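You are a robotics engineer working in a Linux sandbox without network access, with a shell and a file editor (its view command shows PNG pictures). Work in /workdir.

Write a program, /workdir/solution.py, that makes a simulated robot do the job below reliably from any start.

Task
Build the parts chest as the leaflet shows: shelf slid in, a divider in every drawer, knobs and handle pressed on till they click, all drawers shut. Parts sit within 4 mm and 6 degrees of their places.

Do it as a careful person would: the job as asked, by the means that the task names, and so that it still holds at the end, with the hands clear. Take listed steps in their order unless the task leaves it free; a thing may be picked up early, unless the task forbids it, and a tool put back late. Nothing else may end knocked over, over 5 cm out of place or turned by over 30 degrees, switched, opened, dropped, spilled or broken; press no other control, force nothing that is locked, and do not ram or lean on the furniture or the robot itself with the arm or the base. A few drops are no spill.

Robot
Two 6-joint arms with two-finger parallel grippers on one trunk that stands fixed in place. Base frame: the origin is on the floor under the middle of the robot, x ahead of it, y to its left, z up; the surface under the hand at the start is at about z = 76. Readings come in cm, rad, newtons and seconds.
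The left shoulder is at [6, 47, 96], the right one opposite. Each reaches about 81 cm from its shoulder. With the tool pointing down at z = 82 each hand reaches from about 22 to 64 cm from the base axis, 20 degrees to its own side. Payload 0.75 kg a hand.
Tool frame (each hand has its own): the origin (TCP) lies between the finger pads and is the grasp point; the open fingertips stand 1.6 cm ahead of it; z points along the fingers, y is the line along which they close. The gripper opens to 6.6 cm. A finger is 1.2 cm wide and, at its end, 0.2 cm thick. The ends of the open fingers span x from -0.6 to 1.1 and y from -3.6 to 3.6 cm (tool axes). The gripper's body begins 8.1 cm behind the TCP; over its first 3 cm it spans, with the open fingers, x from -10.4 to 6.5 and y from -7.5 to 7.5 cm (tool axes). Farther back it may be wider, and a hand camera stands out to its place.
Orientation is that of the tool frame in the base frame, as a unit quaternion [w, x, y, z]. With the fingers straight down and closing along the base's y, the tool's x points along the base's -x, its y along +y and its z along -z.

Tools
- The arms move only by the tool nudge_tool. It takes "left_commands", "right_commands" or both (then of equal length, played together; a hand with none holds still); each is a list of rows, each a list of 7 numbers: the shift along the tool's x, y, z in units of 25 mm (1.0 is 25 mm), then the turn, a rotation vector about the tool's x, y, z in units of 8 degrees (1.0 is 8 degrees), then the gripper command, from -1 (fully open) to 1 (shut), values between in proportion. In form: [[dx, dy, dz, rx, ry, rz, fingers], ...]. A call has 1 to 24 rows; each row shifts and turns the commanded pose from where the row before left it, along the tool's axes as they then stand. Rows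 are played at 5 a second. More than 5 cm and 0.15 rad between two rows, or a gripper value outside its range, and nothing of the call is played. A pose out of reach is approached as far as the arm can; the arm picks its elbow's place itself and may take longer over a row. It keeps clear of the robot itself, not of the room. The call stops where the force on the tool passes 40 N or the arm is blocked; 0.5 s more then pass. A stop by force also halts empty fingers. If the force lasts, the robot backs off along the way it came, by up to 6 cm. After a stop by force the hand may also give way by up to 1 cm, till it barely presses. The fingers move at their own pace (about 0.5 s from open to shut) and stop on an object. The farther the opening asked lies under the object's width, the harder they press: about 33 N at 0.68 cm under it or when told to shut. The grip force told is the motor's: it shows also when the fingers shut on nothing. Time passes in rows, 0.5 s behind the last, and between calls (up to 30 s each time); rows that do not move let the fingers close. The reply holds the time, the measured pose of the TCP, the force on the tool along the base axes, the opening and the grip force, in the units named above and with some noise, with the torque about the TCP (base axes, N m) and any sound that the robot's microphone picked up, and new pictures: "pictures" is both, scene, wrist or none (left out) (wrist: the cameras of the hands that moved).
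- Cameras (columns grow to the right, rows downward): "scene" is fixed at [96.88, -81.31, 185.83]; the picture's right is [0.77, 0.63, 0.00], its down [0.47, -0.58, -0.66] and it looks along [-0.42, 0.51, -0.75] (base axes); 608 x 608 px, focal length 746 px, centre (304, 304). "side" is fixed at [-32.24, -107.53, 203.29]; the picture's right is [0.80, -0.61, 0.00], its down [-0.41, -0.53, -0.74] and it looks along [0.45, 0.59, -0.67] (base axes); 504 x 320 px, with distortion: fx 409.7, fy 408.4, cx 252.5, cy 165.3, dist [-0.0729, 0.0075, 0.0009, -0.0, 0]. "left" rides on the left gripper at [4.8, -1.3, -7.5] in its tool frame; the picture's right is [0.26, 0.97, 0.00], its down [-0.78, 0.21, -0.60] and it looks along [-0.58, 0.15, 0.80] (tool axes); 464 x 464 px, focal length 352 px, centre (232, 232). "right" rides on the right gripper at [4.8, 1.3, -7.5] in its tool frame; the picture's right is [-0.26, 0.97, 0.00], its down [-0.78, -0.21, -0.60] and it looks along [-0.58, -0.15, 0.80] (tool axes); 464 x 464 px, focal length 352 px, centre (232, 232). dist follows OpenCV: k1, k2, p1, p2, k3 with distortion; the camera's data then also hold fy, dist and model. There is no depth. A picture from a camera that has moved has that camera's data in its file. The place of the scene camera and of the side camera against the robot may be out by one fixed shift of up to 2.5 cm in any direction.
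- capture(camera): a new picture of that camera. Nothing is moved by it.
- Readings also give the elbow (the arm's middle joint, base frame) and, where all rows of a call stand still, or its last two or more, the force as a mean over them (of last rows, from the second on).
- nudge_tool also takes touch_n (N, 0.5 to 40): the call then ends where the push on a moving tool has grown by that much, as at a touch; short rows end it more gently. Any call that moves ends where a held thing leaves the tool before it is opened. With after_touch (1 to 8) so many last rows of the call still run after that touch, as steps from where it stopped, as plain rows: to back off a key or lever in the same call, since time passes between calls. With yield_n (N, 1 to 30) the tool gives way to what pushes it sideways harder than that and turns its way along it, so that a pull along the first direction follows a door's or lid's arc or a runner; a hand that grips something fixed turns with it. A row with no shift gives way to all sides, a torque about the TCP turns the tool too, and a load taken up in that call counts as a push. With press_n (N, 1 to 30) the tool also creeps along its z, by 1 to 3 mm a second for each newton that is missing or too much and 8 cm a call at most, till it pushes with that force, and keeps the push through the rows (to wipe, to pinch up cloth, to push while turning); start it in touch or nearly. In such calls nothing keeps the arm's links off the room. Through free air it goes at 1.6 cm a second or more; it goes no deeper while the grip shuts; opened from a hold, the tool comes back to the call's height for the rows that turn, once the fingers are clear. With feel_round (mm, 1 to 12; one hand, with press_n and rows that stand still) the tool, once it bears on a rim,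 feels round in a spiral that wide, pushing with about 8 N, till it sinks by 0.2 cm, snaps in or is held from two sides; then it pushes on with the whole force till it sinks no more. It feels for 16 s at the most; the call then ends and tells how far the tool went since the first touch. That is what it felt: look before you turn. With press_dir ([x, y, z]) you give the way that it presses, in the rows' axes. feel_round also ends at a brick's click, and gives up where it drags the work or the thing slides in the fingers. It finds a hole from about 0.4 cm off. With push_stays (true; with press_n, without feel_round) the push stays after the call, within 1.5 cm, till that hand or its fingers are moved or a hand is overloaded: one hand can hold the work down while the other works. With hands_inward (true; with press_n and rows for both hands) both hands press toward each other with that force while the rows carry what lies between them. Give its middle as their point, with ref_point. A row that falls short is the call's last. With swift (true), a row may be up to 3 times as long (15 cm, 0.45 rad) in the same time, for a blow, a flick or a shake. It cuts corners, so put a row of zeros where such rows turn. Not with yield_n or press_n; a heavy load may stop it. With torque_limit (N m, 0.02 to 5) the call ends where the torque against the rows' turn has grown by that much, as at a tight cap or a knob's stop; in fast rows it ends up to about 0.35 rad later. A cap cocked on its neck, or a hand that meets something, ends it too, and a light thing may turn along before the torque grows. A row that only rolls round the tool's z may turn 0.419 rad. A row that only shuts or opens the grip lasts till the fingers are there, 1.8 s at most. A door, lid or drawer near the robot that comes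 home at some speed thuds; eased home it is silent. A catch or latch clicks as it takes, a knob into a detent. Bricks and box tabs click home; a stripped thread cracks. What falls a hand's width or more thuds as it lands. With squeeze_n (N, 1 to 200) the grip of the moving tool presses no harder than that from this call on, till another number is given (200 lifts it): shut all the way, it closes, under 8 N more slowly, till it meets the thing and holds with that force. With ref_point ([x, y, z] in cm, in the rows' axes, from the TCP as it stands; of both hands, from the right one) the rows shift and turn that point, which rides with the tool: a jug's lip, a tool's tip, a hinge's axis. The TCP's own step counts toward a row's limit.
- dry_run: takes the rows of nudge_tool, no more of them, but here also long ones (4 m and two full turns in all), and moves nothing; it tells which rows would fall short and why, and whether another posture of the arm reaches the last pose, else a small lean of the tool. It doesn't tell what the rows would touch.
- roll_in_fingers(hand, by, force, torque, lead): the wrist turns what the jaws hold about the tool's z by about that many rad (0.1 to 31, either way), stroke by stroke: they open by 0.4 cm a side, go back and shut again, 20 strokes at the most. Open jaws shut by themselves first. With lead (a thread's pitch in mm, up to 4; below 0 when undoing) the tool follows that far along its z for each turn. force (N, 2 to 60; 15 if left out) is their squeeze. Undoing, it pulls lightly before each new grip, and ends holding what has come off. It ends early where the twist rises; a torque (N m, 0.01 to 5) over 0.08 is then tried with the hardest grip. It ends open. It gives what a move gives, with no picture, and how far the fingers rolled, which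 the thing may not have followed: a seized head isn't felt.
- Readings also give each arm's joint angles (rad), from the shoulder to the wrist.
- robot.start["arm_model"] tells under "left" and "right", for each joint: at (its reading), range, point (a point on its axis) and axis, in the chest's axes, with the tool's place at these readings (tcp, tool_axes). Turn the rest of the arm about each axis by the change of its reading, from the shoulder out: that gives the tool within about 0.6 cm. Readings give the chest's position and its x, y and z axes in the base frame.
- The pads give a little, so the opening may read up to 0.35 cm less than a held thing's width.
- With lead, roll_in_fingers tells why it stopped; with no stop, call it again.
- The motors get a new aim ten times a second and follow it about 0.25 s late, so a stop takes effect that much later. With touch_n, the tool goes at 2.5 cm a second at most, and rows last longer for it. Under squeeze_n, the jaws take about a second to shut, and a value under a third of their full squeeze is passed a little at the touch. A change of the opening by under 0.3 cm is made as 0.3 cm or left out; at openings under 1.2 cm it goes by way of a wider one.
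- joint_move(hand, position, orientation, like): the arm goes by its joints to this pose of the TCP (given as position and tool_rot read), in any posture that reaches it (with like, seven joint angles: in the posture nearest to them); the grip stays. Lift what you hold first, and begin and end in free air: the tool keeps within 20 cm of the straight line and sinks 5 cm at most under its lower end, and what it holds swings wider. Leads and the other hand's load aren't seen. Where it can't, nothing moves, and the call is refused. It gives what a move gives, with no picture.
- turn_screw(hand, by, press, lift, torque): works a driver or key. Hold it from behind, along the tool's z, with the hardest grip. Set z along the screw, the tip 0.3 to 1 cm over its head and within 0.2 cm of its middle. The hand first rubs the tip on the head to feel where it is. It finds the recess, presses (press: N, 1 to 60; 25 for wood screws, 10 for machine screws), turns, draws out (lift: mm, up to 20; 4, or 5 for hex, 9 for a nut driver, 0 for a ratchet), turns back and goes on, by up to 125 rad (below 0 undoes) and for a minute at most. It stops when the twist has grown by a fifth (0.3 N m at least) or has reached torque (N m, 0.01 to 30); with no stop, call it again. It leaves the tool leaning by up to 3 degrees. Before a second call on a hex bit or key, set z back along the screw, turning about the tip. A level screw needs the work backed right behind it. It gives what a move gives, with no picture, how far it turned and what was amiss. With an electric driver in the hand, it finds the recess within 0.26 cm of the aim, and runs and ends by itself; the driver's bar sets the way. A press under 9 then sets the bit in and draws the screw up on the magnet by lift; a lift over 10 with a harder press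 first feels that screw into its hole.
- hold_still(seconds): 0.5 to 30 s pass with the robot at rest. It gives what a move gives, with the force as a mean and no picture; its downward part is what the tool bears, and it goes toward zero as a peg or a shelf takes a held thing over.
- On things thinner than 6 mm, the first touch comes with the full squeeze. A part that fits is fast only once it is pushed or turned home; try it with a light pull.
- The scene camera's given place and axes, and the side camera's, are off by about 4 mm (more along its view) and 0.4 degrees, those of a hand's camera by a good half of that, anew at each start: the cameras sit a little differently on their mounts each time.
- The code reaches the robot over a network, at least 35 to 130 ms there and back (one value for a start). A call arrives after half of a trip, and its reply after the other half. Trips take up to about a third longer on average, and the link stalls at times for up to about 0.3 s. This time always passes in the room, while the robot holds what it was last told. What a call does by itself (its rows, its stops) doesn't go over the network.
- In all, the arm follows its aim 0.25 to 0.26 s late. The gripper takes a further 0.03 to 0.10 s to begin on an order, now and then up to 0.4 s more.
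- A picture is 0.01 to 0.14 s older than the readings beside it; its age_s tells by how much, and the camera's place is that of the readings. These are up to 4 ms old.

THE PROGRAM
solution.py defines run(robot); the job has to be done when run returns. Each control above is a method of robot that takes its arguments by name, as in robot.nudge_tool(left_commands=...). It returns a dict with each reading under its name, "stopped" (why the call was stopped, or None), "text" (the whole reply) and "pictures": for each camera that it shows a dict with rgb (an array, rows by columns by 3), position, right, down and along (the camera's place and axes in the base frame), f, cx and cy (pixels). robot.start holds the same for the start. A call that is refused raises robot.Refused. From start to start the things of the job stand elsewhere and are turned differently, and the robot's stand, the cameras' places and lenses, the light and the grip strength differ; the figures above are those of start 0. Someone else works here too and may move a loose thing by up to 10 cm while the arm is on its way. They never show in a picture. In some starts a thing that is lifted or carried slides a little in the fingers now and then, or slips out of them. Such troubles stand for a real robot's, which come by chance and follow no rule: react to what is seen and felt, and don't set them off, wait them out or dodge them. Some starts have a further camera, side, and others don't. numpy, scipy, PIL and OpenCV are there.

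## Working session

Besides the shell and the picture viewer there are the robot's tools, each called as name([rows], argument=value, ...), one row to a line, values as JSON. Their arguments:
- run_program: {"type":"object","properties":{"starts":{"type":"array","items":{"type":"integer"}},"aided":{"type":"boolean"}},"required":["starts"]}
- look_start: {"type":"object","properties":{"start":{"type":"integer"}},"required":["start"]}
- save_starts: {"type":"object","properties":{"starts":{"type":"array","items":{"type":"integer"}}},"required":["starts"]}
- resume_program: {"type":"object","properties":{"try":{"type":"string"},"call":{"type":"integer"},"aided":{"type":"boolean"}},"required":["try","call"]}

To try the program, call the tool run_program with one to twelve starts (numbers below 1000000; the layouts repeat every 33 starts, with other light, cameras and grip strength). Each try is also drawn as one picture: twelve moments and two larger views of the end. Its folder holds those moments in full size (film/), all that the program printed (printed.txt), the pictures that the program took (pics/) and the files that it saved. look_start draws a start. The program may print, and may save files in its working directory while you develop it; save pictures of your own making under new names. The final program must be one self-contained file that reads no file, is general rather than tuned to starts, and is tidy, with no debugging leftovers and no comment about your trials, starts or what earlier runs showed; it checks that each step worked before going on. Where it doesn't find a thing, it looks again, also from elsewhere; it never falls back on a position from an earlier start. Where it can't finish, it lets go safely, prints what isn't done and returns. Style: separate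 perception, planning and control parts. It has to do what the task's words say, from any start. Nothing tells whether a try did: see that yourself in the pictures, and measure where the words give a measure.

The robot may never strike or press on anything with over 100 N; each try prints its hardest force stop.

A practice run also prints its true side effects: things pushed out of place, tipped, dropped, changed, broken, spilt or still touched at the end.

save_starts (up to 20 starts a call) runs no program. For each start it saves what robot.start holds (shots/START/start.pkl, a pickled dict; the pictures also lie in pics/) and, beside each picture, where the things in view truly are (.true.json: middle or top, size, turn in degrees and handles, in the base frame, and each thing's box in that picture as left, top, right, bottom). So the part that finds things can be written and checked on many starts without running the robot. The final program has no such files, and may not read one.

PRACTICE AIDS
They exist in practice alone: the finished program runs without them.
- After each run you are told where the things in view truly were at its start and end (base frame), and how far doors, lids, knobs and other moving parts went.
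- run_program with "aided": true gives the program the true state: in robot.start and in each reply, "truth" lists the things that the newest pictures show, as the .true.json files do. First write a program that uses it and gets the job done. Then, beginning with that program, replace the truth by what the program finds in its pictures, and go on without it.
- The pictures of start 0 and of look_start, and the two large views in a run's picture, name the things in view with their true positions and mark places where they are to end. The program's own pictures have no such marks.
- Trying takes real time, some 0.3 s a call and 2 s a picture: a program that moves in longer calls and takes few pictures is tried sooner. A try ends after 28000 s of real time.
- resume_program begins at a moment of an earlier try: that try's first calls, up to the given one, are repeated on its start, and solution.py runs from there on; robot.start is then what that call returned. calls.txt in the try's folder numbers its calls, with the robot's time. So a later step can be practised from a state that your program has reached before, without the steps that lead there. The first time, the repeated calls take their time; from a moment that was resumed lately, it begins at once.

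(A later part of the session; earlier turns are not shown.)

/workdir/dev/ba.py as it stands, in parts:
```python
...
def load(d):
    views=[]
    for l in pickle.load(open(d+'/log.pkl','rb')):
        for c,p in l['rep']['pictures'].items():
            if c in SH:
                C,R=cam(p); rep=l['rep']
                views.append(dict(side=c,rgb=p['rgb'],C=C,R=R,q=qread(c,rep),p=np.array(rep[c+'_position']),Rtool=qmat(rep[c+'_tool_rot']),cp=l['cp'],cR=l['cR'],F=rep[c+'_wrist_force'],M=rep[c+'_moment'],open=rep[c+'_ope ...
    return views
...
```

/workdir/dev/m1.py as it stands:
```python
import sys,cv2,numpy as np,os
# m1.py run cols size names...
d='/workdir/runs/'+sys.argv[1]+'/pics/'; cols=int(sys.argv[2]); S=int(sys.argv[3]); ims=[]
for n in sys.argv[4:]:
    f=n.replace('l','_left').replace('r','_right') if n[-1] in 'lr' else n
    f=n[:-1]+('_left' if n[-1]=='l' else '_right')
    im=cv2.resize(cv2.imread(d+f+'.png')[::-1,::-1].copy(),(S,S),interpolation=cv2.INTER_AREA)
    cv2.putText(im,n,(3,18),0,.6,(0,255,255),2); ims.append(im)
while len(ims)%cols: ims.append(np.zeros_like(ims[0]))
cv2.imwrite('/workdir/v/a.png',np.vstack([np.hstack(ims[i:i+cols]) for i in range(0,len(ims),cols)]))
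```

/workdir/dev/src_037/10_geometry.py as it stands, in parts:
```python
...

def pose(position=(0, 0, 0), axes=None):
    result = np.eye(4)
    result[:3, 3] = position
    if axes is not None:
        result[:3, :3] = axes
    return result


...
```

View /workdir/v/a.png

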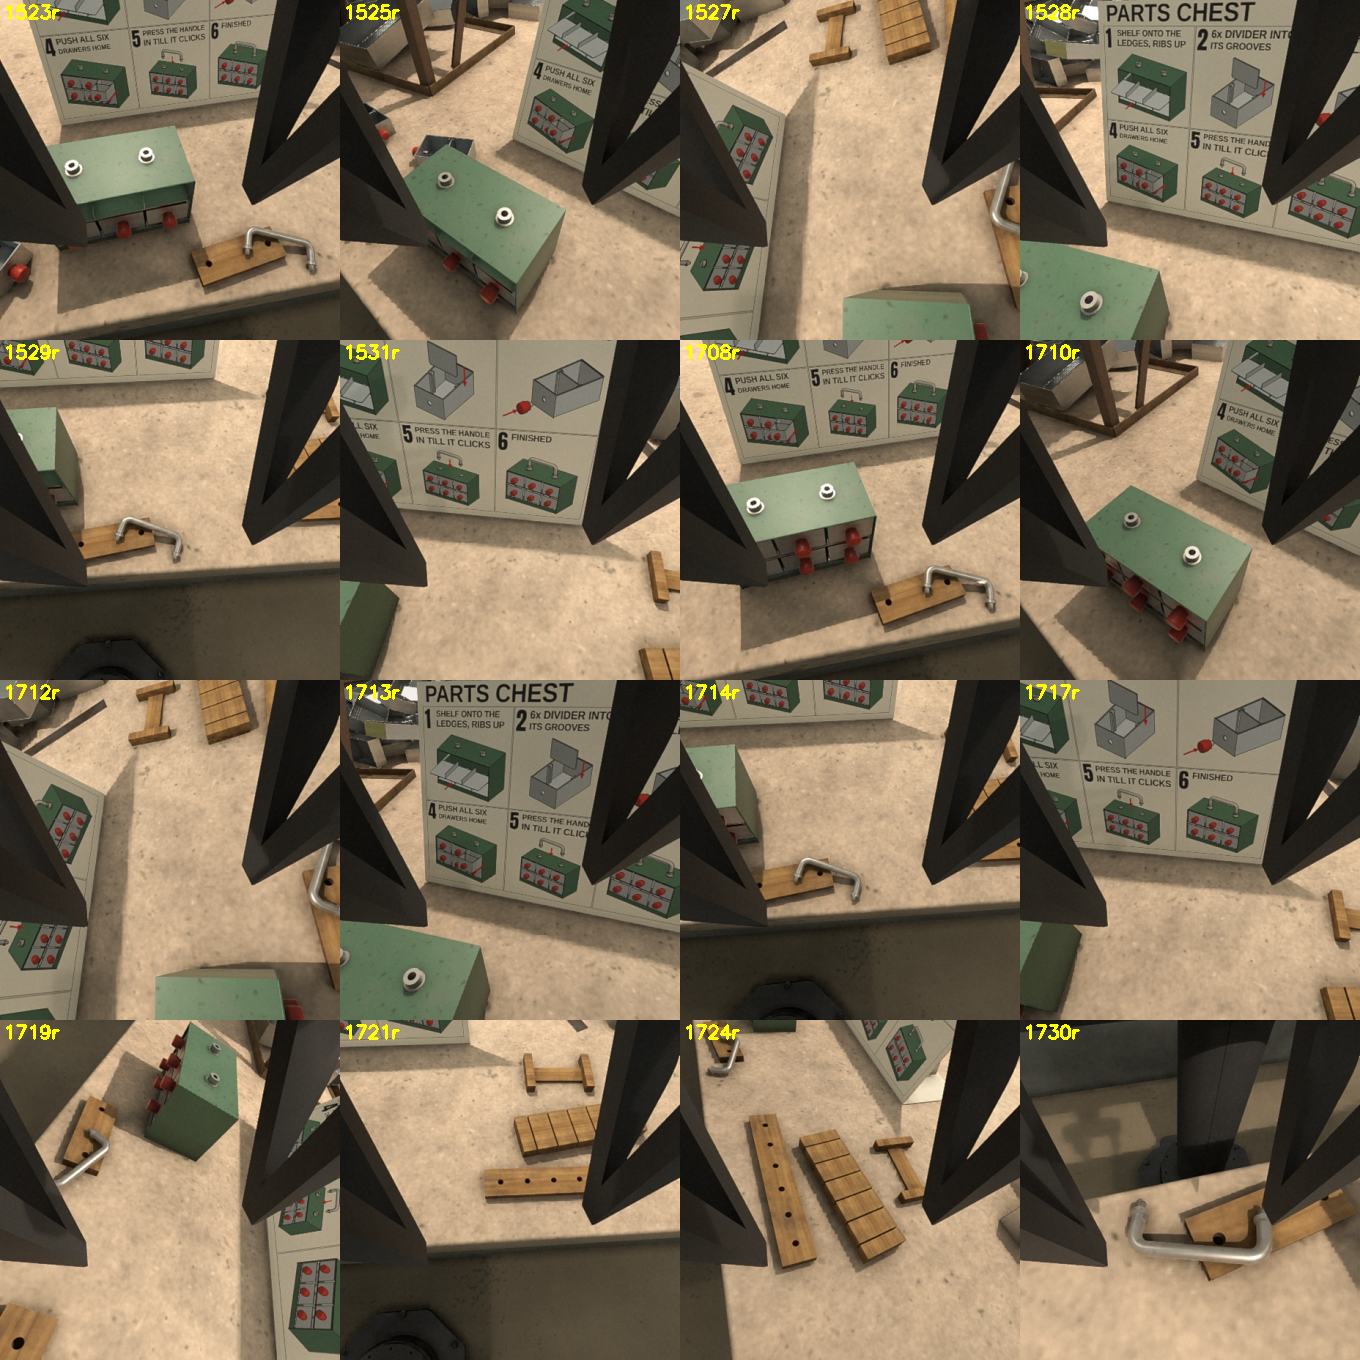

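```bash
cd /workdir/dev; cat > m2.py <<'EOF'
import sys,cv2,numpy as np,os,json,glob
# m2.py run x y z radius cols size lo hi step : crops about a place
d='/workdir/runs/'+sys.argv[1]+'/pics/'; P=np.array(list(map(float,sys.argv[2:5]))); rad=float(sys.argv[5]); cols=int(sys.argv[6]); S=int(sys.argv[7]); lo,hi,most=map(int,sys.argv[8:11])
fs=sorted([f for f in glob.glob(d+'*.json') if 'true' not in f],key=lambda f:int(os.path.basename(f).split('_')[0]))
out=[]
for f in fs:
    n=int(os.path.basename(f).split('_')[0])
    if not lo<=n<=hi or 'scene' in f or 'side' in f: continue
    j=json.load(open(f))
    j=j.get('camera',j)
    q=P-np.array(j['position']); z=q@j['along']
    if z<6: continue
    u=j['cx']+j['f']*(q@j['right'])/z; v=j['cy']+j['f']*(q@j['down'])/z
    if not(30<u<434 and 30<v<434): continue
    im=cv2.imread(f[:-5]+'.png'); 
    if im[int(v)-10:int(v)+10,int(u)-10:int(u)+10].mean()<55: continue
    r=j['f']*rad/z
    M=np.array([[-S/(2*r),0,S/2+u*S/(2*r)],[0,-S/(2*r),S/2+v*S/(2*r)]])
    c=cv2.warpAffine(im,M,(S,S)); cv2.putText(c,os.path.basename(f)[:-5],(3,16),0,.5,(0,255,255),2); out.append(c)
if len(out)>most: out=[out[int(i)] for i in np.linspace(0,len(out)-1,most)]
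while len(out)%cols: out.append(np.zeros_like(out[0]))
cv2.imwrite('/workdir/v/a.png',np.vstack([np.hstack(out[i:i+cols]) for i in range(0,len(out),cols)]))
EOF
cat /workdir/runs/040_start455/pics/003_left.json | head -30; python3 m2.py 040_start455 40 -13 77 11 6 220 0 1523 36
```

```text
{"position": [42.62, 34.81, 101.09], "right": [0.8658, -0.2048, 0.4566], "down": [-0.4327, -0.7647, 0.4775], "along": [0.2513, -0.611, -0.7507], "f": 352.2, "cx": 232.0, "cy": 232.0, "age_s": 0.036}
```

View /workdir/v/a.png

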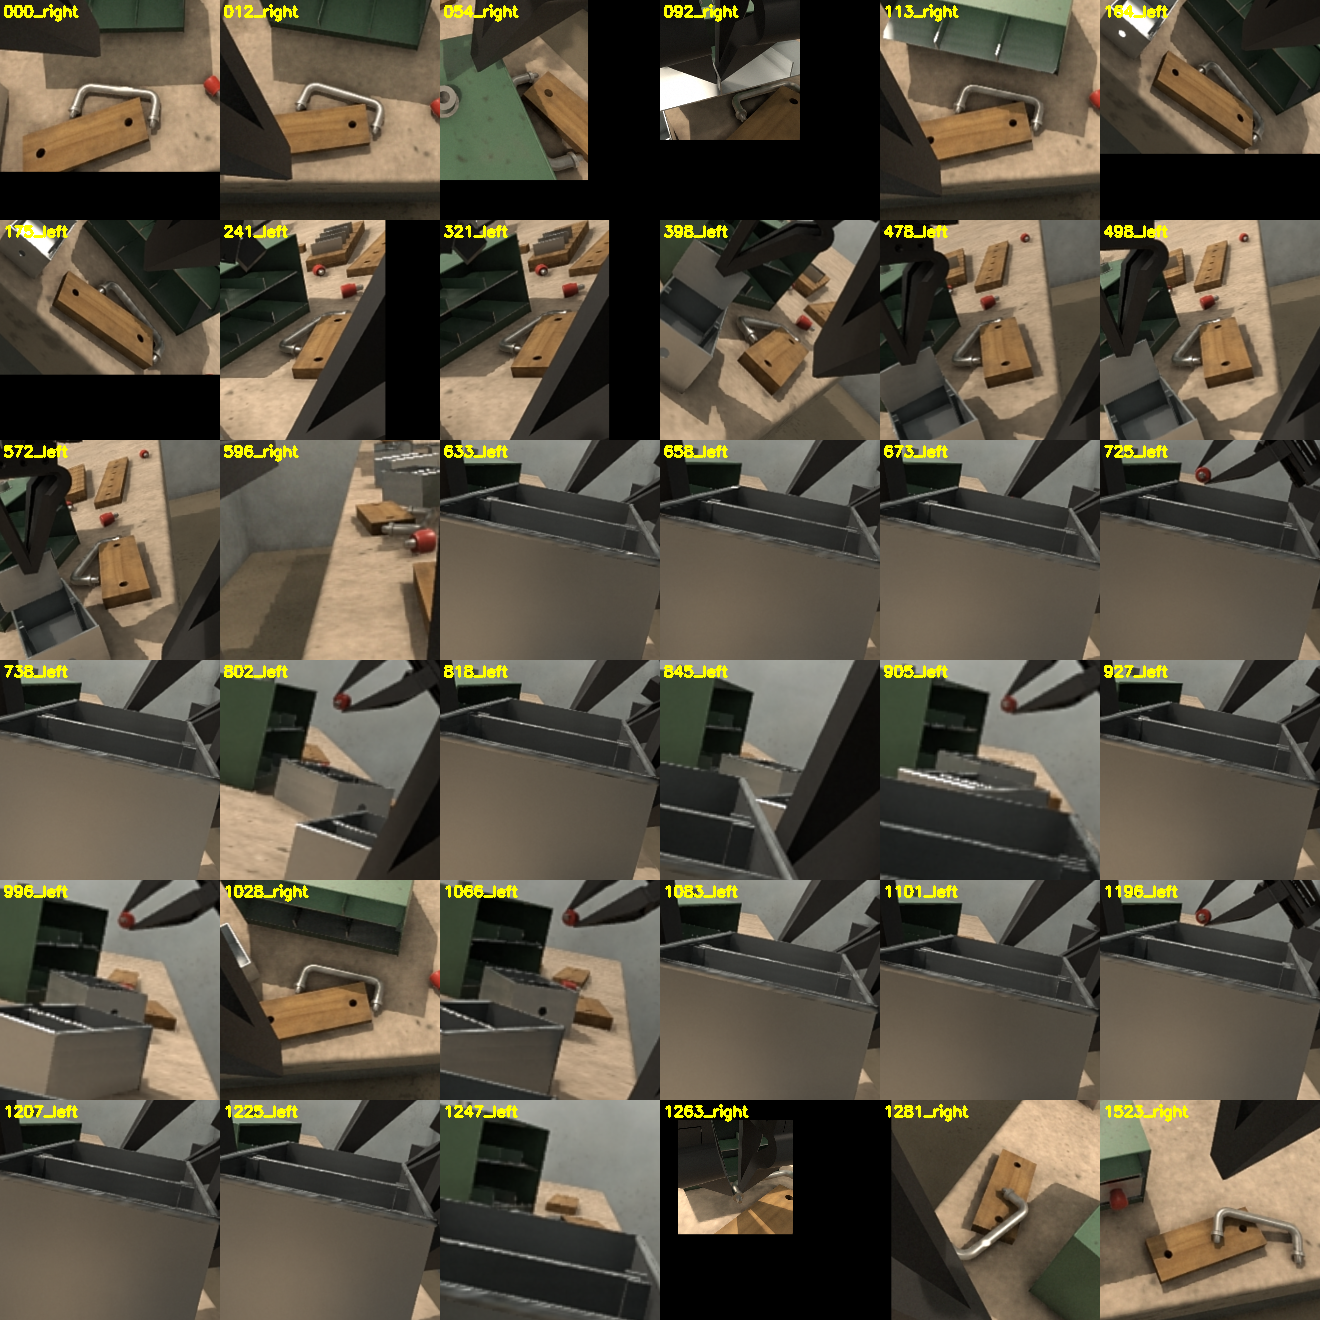

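```bash
cd /workdir/dev; L=$(ls /workdir/runs/040_start455/pics | grep png | sort -n | awk -F_ '$1>1247 && $1<1345' | sed 's/_left.png/l/;s/_right.png/r/' | tr '\n' ' '); echo $L; python3 m1.py 040_start455 5 270 $(echo $L | tr ' ' '\n' | grep r | head -20); grep -n "def shift" -A75 src/70_skills.py
```

```text
1251l 1253r 1256r 1263r 1271l 1271r 1273l 1273r 1275l 1275r 1276l 1276r 1277l 1277r 1279l 1279r 1281l 1281r 1283l 1283r 1285l 1285r 1286l 1286r 1287l 1287r 1289l 1289r 1294r 1297l 1299r 1302l 1304r 1307r 1314r 1319r 1323r 1325l 1331l 1333l 1336l 1341l
247:    def shift(self, thing, worth, *spared):
248-        """Moves a thing, in as many moves as that takes, to a place where worth is low."""
249-        def plan(world):
250-            return plan_move(self.free_arms, world, thing, worth)
251-
252-        for _ in range(12):
253-            try:
254-                move = plan(self.world)
255-            except NoWay:
256-                if len(spared) > 1:
257-                    raise
258-                self.make_room(thing, plan, *spared)
259-                continue
260-            if move is None:
261-                return
262-            clearing = thing.shape is CASE and plan_clearing(self.free_arms, self.world, thing, move[2])
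263-            if clearing:
264-                log("MAKE WAY", clearing[0].shape.name)
265-                self.shift(*clearing, thing)
266-                continue
267-            with contextlib.suppress(Moved):
268-                self.carry(thing, *move)
269-        raise Failure(f"the {thing.shape.name} does not get where it is needed")
270-
271-    def best_way(self, thing, ways):
272-        """The hand and the grip of the best of the ways (arm, grip, cost of going on) to take a thing."""
273-        costs = way_costs(ways, self.relief(thing), thing.frame[None])[0]
274-        if costs.min() == np.inf:
275-            raise NoWay(f"no way to take the {thing.shape.name}")
276-        arm, grip, _ = ways[costs.argmin()]
277-        return self.rig.hands[arm.side], grip
278-
279-    def fetch(self, thing, ways):
280-        """Takes a thing in one of the ways, after moving it if need be; returns the hand."""
281-        if not ways:
282-            raise NoWay(f"no way to fit the {thing.shape.name}")
283-        for _ in range(3):
284-            self.shift(thing, functools.partial(readiness, ways))
285-            hand, grip = self.best_way(thing, ways)
286-            with contextlib.suppress(Moved):
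287-                self.take(hand, thing, grip)
288-                return hand
289-        raise Failure(f"the {thing.shape.name} keeps moving")
290-
291-    def press(self, hands, way, point, forces, twist=0.0):
292-        """Pushes harder and harder until it clicks, and tells if it did. A second hand backs the work.
293-
294-        If that does not do it, a twist under the load may free a pin that binds.
295-        """
296-        clicks = self.rig.clicks
297-
298-        def push(force):
299-            reply = self.rig.play({hand: hand.rows_to_push(sign * force * way, point)
300-                                   for hand, sign in zip(hands, (1, -1))})
301-            log("PUSH", force, hands[0].tool[:3, 3], reply.get(hands[0].side + "_wrist_force"), extras(reply))
302-            return reply["stopped"]
303-
304-        for force in forces:
305-            if push(force) or self.rig.clicks > clicks:
306-                break
307-        else:
308-            if twist:
309-                self.rig.play({hand: hand.rows_to_twist(twist * way, point) if hand is hands[0] else []
310-                               for hand in hands})
311-                log("PUSH twist", self.rig.clicks > clicks)
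312-        push(0)
313-        return self.rig.clicks > clicks
314-
315-    def back_out(self, hand):
316-        """Brings a hand into free air after a failure; if it has no thing any more, that is lost."""
317-        if hand.grip:
318-            hand.arm.setbacks[hand.grip] += 1
319-            if hand.held and not hand.feels_thing():
320-                hand.held.frame = hand.tool @ hand.hold
321-                self.world.lose(hand.held)
322-            if hand.held not in self.world.things:
```

View /workdir/v/a.png

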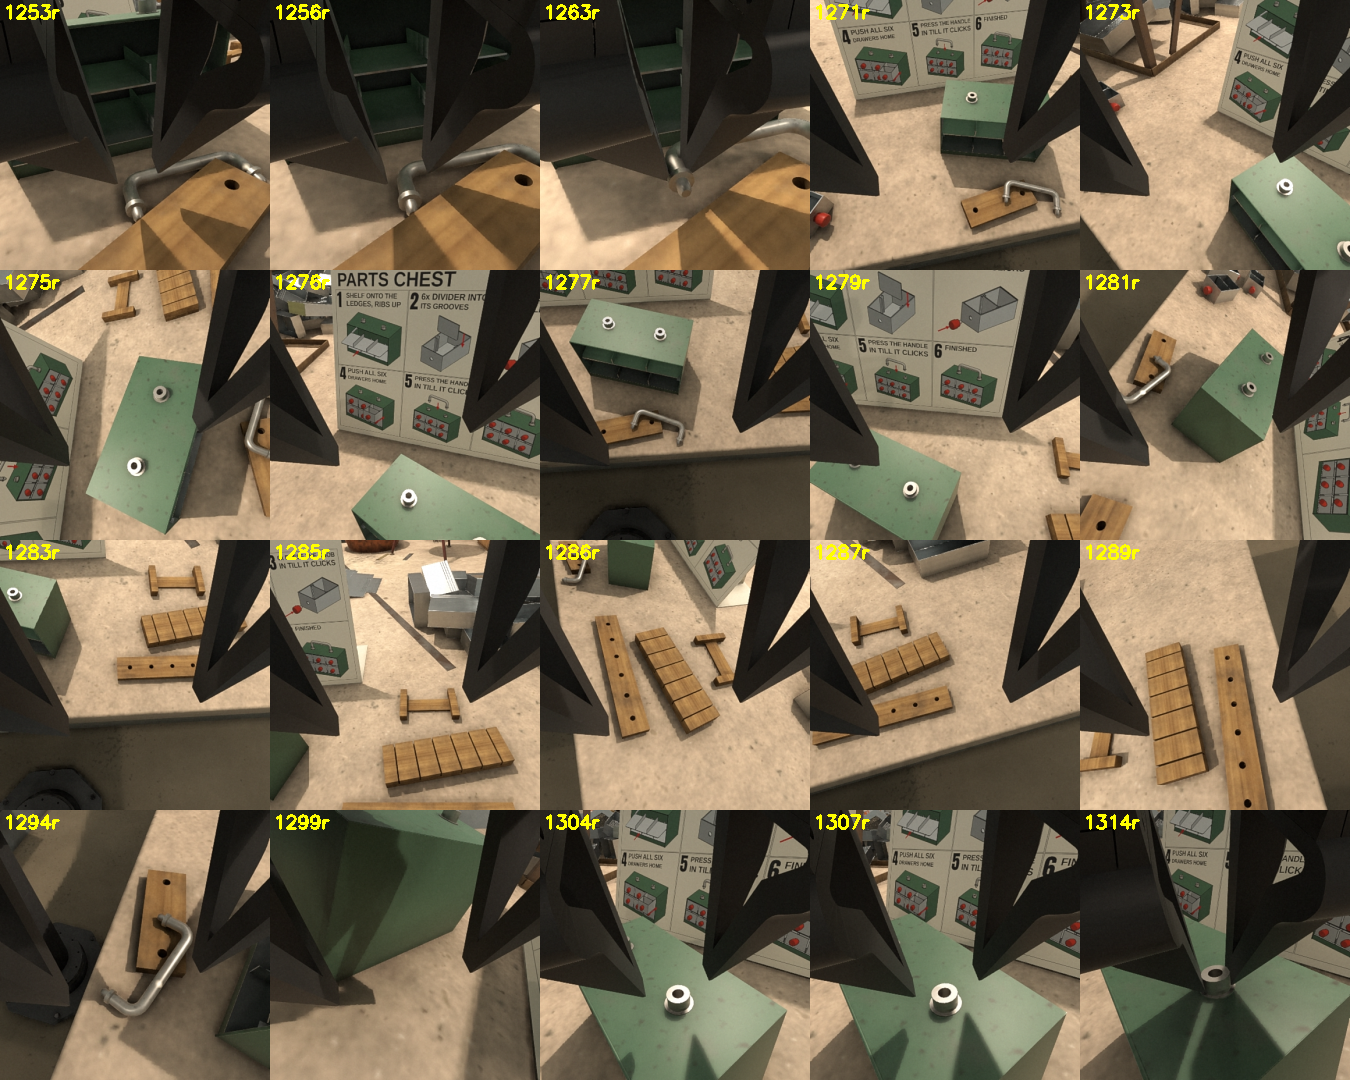

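```bash
cd /workdir/dev; grep -v "nudge_tool$" /workdir/runs/040_start450/calls.txt | head -20; cat e12.py; cat build.py; cat e11.py; sed -n 1,246p src/70_skills.py
```

```text
class Enough(BaseException): pass
def experiment(rig):
    b = Builder(rig); play = rig.play
    def limited(*a, **k):
        if len(CALLS) > 190: raise Enough()
        return play(*a, **k)
    rig.play = limited
    try:
        b.survey()
        ways = [(b.left.arm, DRAWER_GRIPS[0], 0.0)]
        d = b.stations.readiest(b.world.all(DRAWER), functools.partial(readiness, ways))
        h = b.fetch(d, ways)
        h.move(shifted(h.tool, 8 * Z))
        for f in (4, 2.5, 1.5, 1):
            rig.play({h: h.still(6)}, squeeze_n=f); rig.play({h: h.still(3)}, squeeze_n=200)
            try: b.measure_hold(h, h.look())
            except Failure as e:
                log("FAILURE", e); break
        b.regroup()
        while b.undone()[0][0].startswith('setting'):
            log('=====', b.undone()[0][0]); b.undone()[0][1]()
    except Enough: pass
    print(len(CALLS), 'calls')
import glob,sys
def source():
    return '\n\n'.join(open(f).read() for f in sorted(glob.glob('/workdir/dev/src/*.py')))
if __name__=='__main__':
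    s=source()
    for t in sys.argv[1:]: s+='\n\n'+open('/workdir/dev/'+t).read()
    open('/workdir/solution.py','w').write(s)
    compile(s,'solution.py','exec')
def experiment(rig):
    b = Builder(rig)
    try: b.build(); b.let_go()
    finally:
        pickle.dump([(s.name, F) for s, F in b.world.placed()], open('end.pkl', 'wb'))
        n = open('log.txt').read().count('FAILURE')
        print(len(CALLS), 'calls', n, 'failures; left', len(b.undone()))
# ---------------------------------------------------------------------------
# Control: looking for things, taking them and putting them down
# ---------------------------------------------------------------------------

# TCP x, distance to the hand's own side, z; then yaw, pitch and lean toward the middle, in degrees
TOUR = [((36, 3, 101), (5, 0, 0)), ((44, 8, 101), (55, 5, 0)), ((50, 12, 98), (-70, -10, 22)),
        ((50, 12, 102), (35, 14, 0)), ((33, 18, 102), (10, -16, 0)), ((51, 22, 103), (25, 0, 0)),
        ((45, 30, 94), (120, -12, -25)), ((33, 33, 102), (10, -18, 0)), ((43, 42, 103), (15, 10, 0)),
        ((42, 60, 99), (85, -8, -12)), ((35, 54, 102), (0, -10, 6)), ((43, 40, 95), (-80, -5, 12))]
PARKED = ((30, 38, 104), (15, 0, 0))
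MOST_SLIDES = {DRAWER: 1.3, SHELF: 0.85}


class Moved(Failure):
    """A thing is found to stand otherwise than the plan supposed."""


def stop_pose(hand, stop):
    (x, y, z), (yaw, pitch, lean) = stop
    sign = hand.arm.sign
    return pose((x, sign * y, z), tool_axes(-sign * yaw * DEG, pitch * DEG, -sign * lean * DEG))


class Worker:
    """The robot with what it knows of the bench."""

    def __init__(self, rig):
        self.rig, self.world = rig, World()
        self.right, self.left = self.hands = rig.hands["right"], rig.hands["left"]

    @property
    def held(self):
        return [hand.held for hand in self.hands if hand.held]

    @property
    def free_hands(self):
        return [hand for hand in self.hands if not hand.held]

    @property
    def free_arms(self):
        return [hand.arm for hand in self.free_hands]

    def other(self, hand):
        return self.left if hand is self.right else self.right

    def relief(self, *without):
        return Relief(self.world, *self.held, *without)

    def go(self, hand, goal, opening=None, **options):
        """Moves a hand through free air, clear of the things and of the other hand, and opens it on the way."""
        rising, crossing, landing = plan_path(hand.arm, self.relief(), self.other(hand).body, hand.tool, goal,
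                                              [hand.opening] + [opening] * bool(opening), hand.held, hand.hold)
        hand.refuge = None
        if rising:
            hand.follow(rising)
        if opening:
            hand.set_opening(opening)
        if landing:
            hand.follow(crossing)
            hand.steer(crossing[-1][-1], 0.3, 1, turn=2 * DEG)
        reply = hand.follow(landing or crossing, **options)
        hand.refuge = goal
        return reply

    def park(self, hand):
        if distance(hand.tool, stop_pose(hand, PARKED)) > 5:
            self.go(hand, stop_pose(hand, PARKED))

    def travel(self, hand, goal, opening=None, **options):
        if not self.other(hand).held:
            with contextlib.suppress(NoWay):
                self.park(self.other(hand))
        return self.go(hand, goal, opening, **options)

    def travel_and_look(self, hand, goal, opening=None):
        return self.rig.views(self.travel(hand, goal, opening, rest=1, pictures="wrist"))[0]

    def tour(self):
        """Pictures of the bench from high above it, taken by the hands that are free."""
        views = []
        for hand in self.free_hands:
            hand.set_opening(FULL_OPENING)
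            hand.refuge = None
        for stops in zip(TOUR, TOUR[6:] + TOUR[:6]):
            paths = {hand: [swing(hand.arm, hand.tool, stop_pose(hand, stop))]
                     for hand, stop in zip(self.hands, stops) if not hand.held}
            views += self.rig.views(self.rig.follow(paths, rest=2, pictures="wrist"))
        keep("tour", views)
        return views

    def peeks(self, places):
        """Pictures of some places on the bench from low down, from each hand that can get them."""
        views, sights = [], np.c_[places, np.full(len(places), TABLE_Z + KNOB_RADIUS)]
        for hand in self.free_hands:
            with contextlib.suppress(NoWay):
                parked = body_balls(self.other(hand).arm, stop_pose(self.other(hand), PARKED), FULL_OPENING)
                goal = plan_watch(hand.arm, self.relief(), Solids(self.world.placed()),
                                  [self.other(hand).body if self.other(hand).held else parked], sights, [-Z])
                views.append(self.travel_and_look(hand, goal))
        keep("peek", views)
        return views

    def survey(self):
        """Takes stock of the bench; where parts are lacking it looks again from elsewhere."""
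        world, views = self.world, self.tour()
        if world.edge is None:
            gap, count = calibrate({hand.side: hand.arm for hand in self.hands}, views)
            log("calibration", gap, count)
            if gap > 0.25 or count < 100:
                raise Failure("the hands' pictures of the bench do not agree")
            for hand in self.hands:
                hand.arm.bench_colour = bench_colour([view for view in views if view.arm is hand.arm])
            align_arms([hand.arm for hand in self.hands], views)
        take_stock(world, views, self.held)
        places = [thing.frame[None, :2, 3] for thing in world.lost] + [world.blind[::20]] * bool(len(world.blind))
        more = [view for spot in places for view in self.peeks(spot)]
        if more:
            take_stock(world, views + more, self.held)
        for hand in self.free_hands:
            self.park(hand)

    def blockers(self, view, *without):
        """What may hide things in a picture, but for the fingers of the hand that took it."""
        return ([entry for entry in self.world.placed(*without) if entry[0] in (CASE, DRAWER, SHELF, DIVIDER, KNOB)]
                + [(hand_shape(round(hand.opening, 1)), hand.tool) for hand in self.hands if hand.arm is not view.arm])

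    def measure(self, thing, view):
        """The frame of a thing on the bench as one camera sees it; what is known of its place follows."""
        frame = fit_standing(thing, view, self.blockers(view, thing))
        if frame is None:
            self.world.lose(thing)
            raise Failure(f"the {thing.shape.name} is not where it was")
        thing.frame = frame if thing.askew or thing.shape is SHELF else along_bench(thing.frame, frame)
        return frame

    def measure_hold(self, hand, view):
        """Finds the thing between the fingers anew, and tells whether it shows there.

        The case only swivels, and rights itself as it is set down.
        """
        thing = hand.held
        if thing.shape is CASE:
            return True
        frame = fit_held(thing, view.tool @ hand.hold, view, self.blockers(view, thing))
        if frame is None:
            return False
        swivel = np.linalg.norm(difference(view.tool @ hand.hold, frame)[3:])
        thing.frame, hand.hold = frame, inverse(view.tool) @ frame
        if swivel > 40 * DEG:
            raise Failure(f"the {thing.shape.name} has swung round in the fingers")
        return True

    def check_hold(self, hand, view):
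        """A drawer or a shelf that has slid to the very fingertips has to be put down and taken again."""
        shape, seen = hand.held.shape, self.measure_hold(hand, view)
        if shape in MOST_SLIDES and not (seen and distance(inverse(hand.hold), hand.grip.pose) < MOST_SLIDES[shape]):
            raise Failure(f"the {shape.name} has slid in the fingers")

    def close_on(self, hand, thing, grip):
        hand.grip, planned = grip, thing.frame
        over, up = clearing_height(thing, grip), planned[:3, 2] if grip in WALL_GRIPS else Z
        view = self.travel_and_look(hand, hovering(planned @ grip.approach, over + 1.7, up), grip.opening)
        for last in (False, True):
            seen = self.measure(thing, view)
            change = difference(planned, seen)
            if np.linalg.norm(change[:3]) > 1.2 or np.linalg.norm(change[3:]) > 12 * DEG:
                hand.move(hand.refuge)
                hand.grip = None
                raise Moved(f"the {thing.shape.name} has moved")
            goal = seen @ grip.approach
            hand.steer(hovering(goal, over, up), 0.15, 3)
            view = None if last else hand.look()
        hand.steer(goal, 0.15, 3, step=1.0)
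        log("at grip", dd(goal, hand.tool))
        hand.open_to(0)
        log("closed", hand.opening)
        if not hand.feels_thing():
            raise Failure(f"the fingers missed the {thing.shape.name}")
        off = difference(inverse(hand.tool) @ seen, inverse(grip.approach))
        hand.held, hand.hold = thing, nudged(inverse(grip.pose), -off * (1, 0, 1, 0, 1, 0))

    def take(self, hand, thing, grip):
        log("TAKE", thing.shape.name, hand.side, grip.tips, grip.yaw, grip.pitch, grip.lean, desc(thing.frame))
        self.close_on(hand, thing, grip)
        for part in thing.parts(SHELF) + thing.parts(DRAWER):
            part.home, part.shaken = False, (part.shaken or part.home) and not thing.parts(DRAWER)
        for offset in ways_out(self.world, thing):
            hand.bear([shifted(hand.tool, offset)], 1.0)
        before, after = (apply(frame, thing.underside)[:, 2].min() for frame in (thing.frame, hand.tool @ hand.hold))
        hand.refuge = hand.origin = hand.arm.within_reach(shifted(hand.tool, Z * (1.9 + max(0.0, before - after))))
        hand.steer(hand.origin, 0.4, 3, step=1.0, turn=2.5 * DEG)
        self.check_hold(hand, hand.look())

    def put(self, hand, frame):
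        thing = hand.held
        log("PUT", thing.shape.name, desc(frame))
        above = hand.arm.within_reach(shifted(setting_down(frame[None], hand.hold, hand.grip.opening)[0], Z * 1.6))
        try:
            self.measure_hold(hand, self.travel_and_look(hand, above))
        except NoWay:
            self.world.shunned.append(frame)
            raise
        goal = setting_down(frame[None], hand.hold, hand.grip.opening)[0]
        hand.move(shifted(goal, Z * 0.4), 1.0)
        hand.bear([shifted(goal, -Z * (0.5 if thing.shape is CASE else 0.1))], 0.5)
        thing.frame = along_bench(frame, hand.tool @ hand.hold)
        hand.refuge = hand.arm.within_reach(hovering(hand.tool, clearing_height(thing, hand.grip) + 1.7))
        hand.release()
        self.measure(thing, hand.move_and_look(hand.refuge))

    def put_down(self, hand, worth=None):
        for _ in range(5):
            spot = plan_put(hand.arm, self.world, hand.held, hand.hold, hand.grip.opening, worth)
            with contextlib.suppress(NoWay):
                return self.put(hand, spot)
        raise NoWay(f"no clear path to put down the {hand.held.shape.name}")

    def carry(self, thing, arm, grip, spot):
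        self.take(self.rig.hands[arm.side], thing, grip)
        self.put(self.rig.hands[arm.side], spot)
        thing.setbacks = min(thing.setbacks, 1)

    def make_room(self, thing, plan, *spared):
        """Moves a neighbour that hinders a plan for a thing."""
        others = [other for other in self.world.things if movable(other) and other not in (thing, *spared, *self.held)]
        other, worth = plan_room(self.free_arms, self.world, thing, others, plan)
        log("MAKE ROOM for", thing.shape.name, other.shape.name)
        self.shift(other, worth, thing, *spared)

    def make_room_at(self, thing, worth):
        """Moves a neighbour for whose sake nothing can be done with a thing where it stands."""
        def plan(world):
            if worth(Relief(world, thing), thing.frame[None])[0] == np.inf:
                raise NoWay(f"no room at the {thing.shape.name}")
        self.make_room(thing, plan)

    def open_up(self, thing, worth):
        """If nothing can be done with a thing where it stands, moves a neighbour or, failing that, the thing."""
        for _ in range(4):
            if worth(self.relief(thing), thing.frame[None])[0] < np.inf:
                return
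            try:
                self.make_room_at(thing, worth)
            except NoWay:
                self.shift(thing, worth)
```

```bash
cd /workdir/dev; cat src/47_stock.py; grep -n -i "handle" src/25_shapes.py src/52_grips.py src/55_routes.py src/50_relief.py src/48_closeup.py src/40_edges.py src/58_stations.py src/57_fittings.py
```

```text
# ---------------------------------------------------------------------------
# Perception: keeping stock of what stands where
# ---------------------------------------------------------------------------

STOCK = {LEAFLET: 1, CASE: 1, LONG_STRIP: 1, RACK: 1, SHORT_STRIP: 1,
         DIVIDER: 6, DRAWER: 6, SHELF: 1, REST: 1, KNOB: 6, HANDLE: 1}
PARTS = (CASE, SHELF, DIVIDER, KNOB, DRAWER, HANDLE)
UPRIGHT = math.cos(3 * DEG)


class Thing:
    """A loose thing or a part of one. The frames of its fitted parts are told in its own.

    A shelf is shaken if its case has been carried since it was first home.
    """

    def __init__(self, shape):
        self.shape, self.frame, self.fitted = shape, np.eye(4), []
        self.seat, self.home, self.shaken, self.setbacks = None, False, False, 0

    def placed(self, frame=None):
        frame = self.frame if frame is None else frame
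        return [(self.shape, frame)] + [entry for part in self.fitted for entry in part.placed(frame @ part.frame)]

    @property
    def look(self):
        """The shape that it shows. Drawers have too much play in their bays to serve as marks of the case."""
        whole = self.shape
        for part in self.fitted:
            whole = whole.joined(part.look, part.frame[:3, 3], part.home and part.shape not in (DRAWER, HANDLE))
        return whole

    def parts(self, shape):
        return [part for part in self.fitted if part.shape is shape]

    @property
    def askew(self):
        return self.shape is DRAWER and bool(self.frame[2, 2] < UPRIGHT)

    @property
    def overturned(self):
        return self.askew and bool(self.frame[2, 2] < -0.7)

    @property
    def radius(self):
        return float(np.linalg.norm(self.shape.high[:2]))

    @property
    def underside(self):
        return np.vstack([apply(seat, shape.underside) for shape, seat in self.placed(np.eye(4))
                          if shape is self.shape or shape is KNOB])


class World:
    """The things on the bench and in the hands, and those that have gone from their last known places.

    Shunned are the frames to which no path has been found in the present step.
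    """

    def __init__(self):
        self.things, self.lost, self.shunned = [], [], []
        self.edge, self.clutter, self.blind = None, np.zeros((0, 2)), np.zeros((0, 2))

    def all(self, shape):
        return [thing for thing in self.things if thing.shape is shape]

    def placed(self, *without):
        return [entry for thing in self.things if thing not in without for entry in thing.placed()]

    def lacking(self, shape):
        entries = self.placed() + [entry for thing in self.lost for entry in thing.placed()[1:]]
        return STOCK[shape] - sum(entry[0] is shape for entry in entries)

    def lose(self, thing):
        if thing in self.things:
            self.things.remove(thing)
            self.lost.append(thing)

    def regain(self, thing):
        self.lost.remove(thing)
        self.things.append(thing)

    def fit(self, part, target, seat, short=0 * Z):
        self.things.remove(part)
        part.seat, part.frame = seat, shifted(seat, short)
        part.home, part.shaken = not np.any(short), False
        target.fitted.append(part)

    def unfit(self, part, target):
        target.fitted.remove(part)
        part.frame = target.frame @ part.frame
        self.lost.append(part)


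def align_arms(arms, views):
    """Swivels both arms' calibrations about their shoulders so that they see the case in the same place.

    Few specks of the bench show to both hands, so those alone tie the arms to each other only loosely.
    """
    finders = [Finder([view for view in views if view.arm is arm], World()) for arm in arms]
    starts = [frame for finder in finders for frame in finder.case(1)]
    seen = [best_fits([finder.fit(CASE, start, level_ways(0.6, 2 * DEG), 8) for start in starts], 0.75)
            for finder in finders]
    if not all(seen):
        return
    first, second = (frames[0][:3, 3] for frames in seen)
    ways = np.c_[cross(Z, first - arms[0].shoulder), -cross(Z, second - arms[1].shoulder)]
    swivels = np.linalg.solve(ways[:2], (second - first)[:2])
    log("swivels", swivels / DEG)
    if np.abs(swivels).max() < 4 * DEG:
        for arm, swivel in zip(arms, swivels):
            arm.set_calibration(arm.calibration + swivel * np.eye(12)[0])
        for view in views:
            view.update()


def confirm_things(world, finder, held):
    """Sharpens the poses of the things that the views bear out, and loses those that they deny."""
    for thing in [thing for thing in world.things if thing not in held]:
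        frame, support, count = finder.fit(thing.look, thing.frame, level_ways(0.2, 2 * DEG))
        if thing.shape is KNOB and 0.55 < support < 0.85:
            frame, support, count = refit_knob((frame, support, count), frame, nearest_views(finder.views, frame, 3),
                                               level_ways(0.15, 7 * DEG), finder.blockers(frame))
        log("confirm", thing.shape.name, dd(thing.frame, frame), round(support, 2), count)
        if count >= 12 and support < (0.7 if thing.shape is DRAWER else 0.55):
            world.lose(thing)
        elif count >= 12:
            doubtful = thing.shape in (CASE, DRAWER) and not thing.parts(SHELF)
            thing.frame = finder.faced(thing, frame, 6) if doubtful else frame


def search_things(world, finder, shape):
    """Finds those that are lacking of a shape, and takes them for the lost ones that they are most like."""
    frames, lost = finder.find(shape, world.lacking(shape)), [thing for thing in world.lost if thing.shape is shape]
    costs = np.array([[finder.unlikeness(thing, frame) for thing in lost] for frame in frames], ndmin=2)
    matches = {row: lost[column] for row, column in zip(*optimize.linear_sum_assignment(costs))}
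    for row, frame in enumerate(frames):
        known = matches.get(row)
        thing = known or Thing(shape)
        if shape in (CASE, DRAWER):
            frame = finder.faced(thing, frame, 100 if thing.parts(SHELF) else 6 if known or shape is DRAWER else 0)
        log("found", shape.name, desc(frame), known and dd(known.frame, frame))
        thing.frame = frame
        for divider in thing.parts(DIVIDER):
            divider.home &= frame[2, 2] > 0.7
        if known:
            world.lost.remove(known)
        world.things.append(thing)


def take_stock(world, views, held=()):
    finder = Finder(views, world)
    world.edge = world.edge or finder.bench_edge()
    confirm_things(world, finder, held)
    for shape in STOCK:
        if world.lacking(shape) > 0:
            search_things(world, finder, shape)
        for thing in [thing for thing in world.lost if thing.shape is shape and shape not in PARTS]:
            world.regain(thing)
    if not held:
        world.clutter = finder.clutter()
        world.blind = finder.blind_spots() if any(map(world.lacking, PARTS)) else np.zeros((0, 2))
src/25_shapes.py:157:WIRE_RADIUS, BAR_Z, HANDLE_PIN = 0.46, 2.55, 0.7
src/25_shapes.py:159:HANDLE = Shape(
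src/25_shapes.py:160:    "handle",
src/25_shapes.py:162:     *paired(-0.28, 0.28, 3.72, 4.28, -HANDLE_PIN, 0)],
src/25_shapes.py:167:HANDLE_LYING, HANDLE_STANDING = pose((BAR_Z, 0, 0.62), rot_y(-93.5 * DEG)), pose(Z * HANDLE_PIN)
src/52_grips.py:87:                  pitch * math.cos(yaw * DEG), 0.95, 2.0, (25 - pitch) / 10, resting=HANDLE_LYING)
src/52_grips.py:90:                     resting=HANDLE_LYING)
src/52_grips.py:93:                       yaw, pitch, 0.95, 2.0, 2 + pitch / 20, slack=0.2, resting=HANDLE_LYING)
src/52_grips.py:99:         KNOB: KNOB_GRIPS + ROUGH_KNOB_GRIPS + TIGHT_KNOB_GRIPS, HANDLE: LEG_GRIPS + LYING_GRIPS + BAR_GRIPS}
src/52_grips.py:100:STANCES = {KNOB: [pose(Z * KNOB_RADIUS)], HANDLE: [HANDLE_LYING, HANDLE_STANDING]}
src/52_grips.py:108:          HANDLE: [Grip(Z * BAR_Z - WIRE_RADIUS * tool_axes(yaw * DEG, pitch * DEG)[:, 2], yaw, pitch, 0, 0,
src/55_routes.py:116:    if thing.shape in (KNOB, HANDLE):
src/50_relief.py:7:    """The height of all that stands on the bench, on a grid. A standing handle topples easily and gets more room."""
src/50_relief.py:21:            elif shape is HANDLE and frame[2, 2] > 0.5:
src/48_closeup.py:70:    elif thing.shape is not HANDLE and fits[0][1] < 0.68:
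src/48_closeup.py:87:    shows = support > (0.78 if part.shape is HANDLE else 0.55) and count >= 8
src/40_edges.py:198:    """A thing between the pads may slide along them and swivel on them. The handle's rod also rolls between them."""
src/40_edges.py:201:    if shape is HANDLE:
src/58_stations.py:8:WAYS_IN = {SHELF: X, DRAWER: X, DIVIDER: -Z, HANDLE: -Z}
src/58_stations.py:51:    def handle_grips(self):
src/58_stations.py:52:        return BAR_GRIPS if any(handle.frame[2, 2] > 0.5 for handle in self.world.all(HANDLE)) else LEG_GRIPS
src/58_stations.py:54:    def case_for_handle(self, relief, frames):
src/58_stations.py:56:        setting = np.min([handle_costs(arm, relief, frames, grip)
src/58_stations.py:57:                          for arm in arms for grip in self.handle_grips], axis=(0, 2))
src/58_stations.py:58:        pushing = np.min([arm.strain(frames @ shifted(HANDLE_SEAT @ push.approach, 4 * Z)) + push.cost
src/58_stations.py:59:                          for arm in arms for push in PUSHES[HANDLE] if push.yaw == 0], axis=0)
src/58_stations.py:68:        costs[good] += self.case_for_handle(relief, frames[good])
src/58_stations.py:73:        """Once filled the case stays, so all parts have to be within reach, and the handle has to be set on there."""
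src/58_stations.py:79:        for handle in self.world.all(HANDLE):
src/58_stations.py:80:            costs[good] += 12 * ramp(np.linalg.norm(cases[:, :2, 3] - handle.frame[:2, 3], axis=1), 19, 13)
src/58_stations.py:120:    def handle_ways(self, relief, case):
src/58_stations.py:121:        grips = LEG_GRIPS + BAR_GRIPS * (self.handle_grips is BAR_GRIPS)
src/58_stations.py:123:            arm, grips, [handle_costs(arm, relief, case.frame[None], grip).min() for grip in grips])]
src/57_fittings.py:9:HANDLE_SEAT = pose((0, 0, SOCKET_TOP))
src/57_fittings.py:84:def handle_costs(arm, relief, cases, grip):
src/57_fittings.py:85:    """The cost of setting the handle on cases at these frames: a column for each way round.
src/57_fittings.py:91:                     for tool in (seat @ grip.pose for seat in twins(HANDLE_SEAT))], 1)
```

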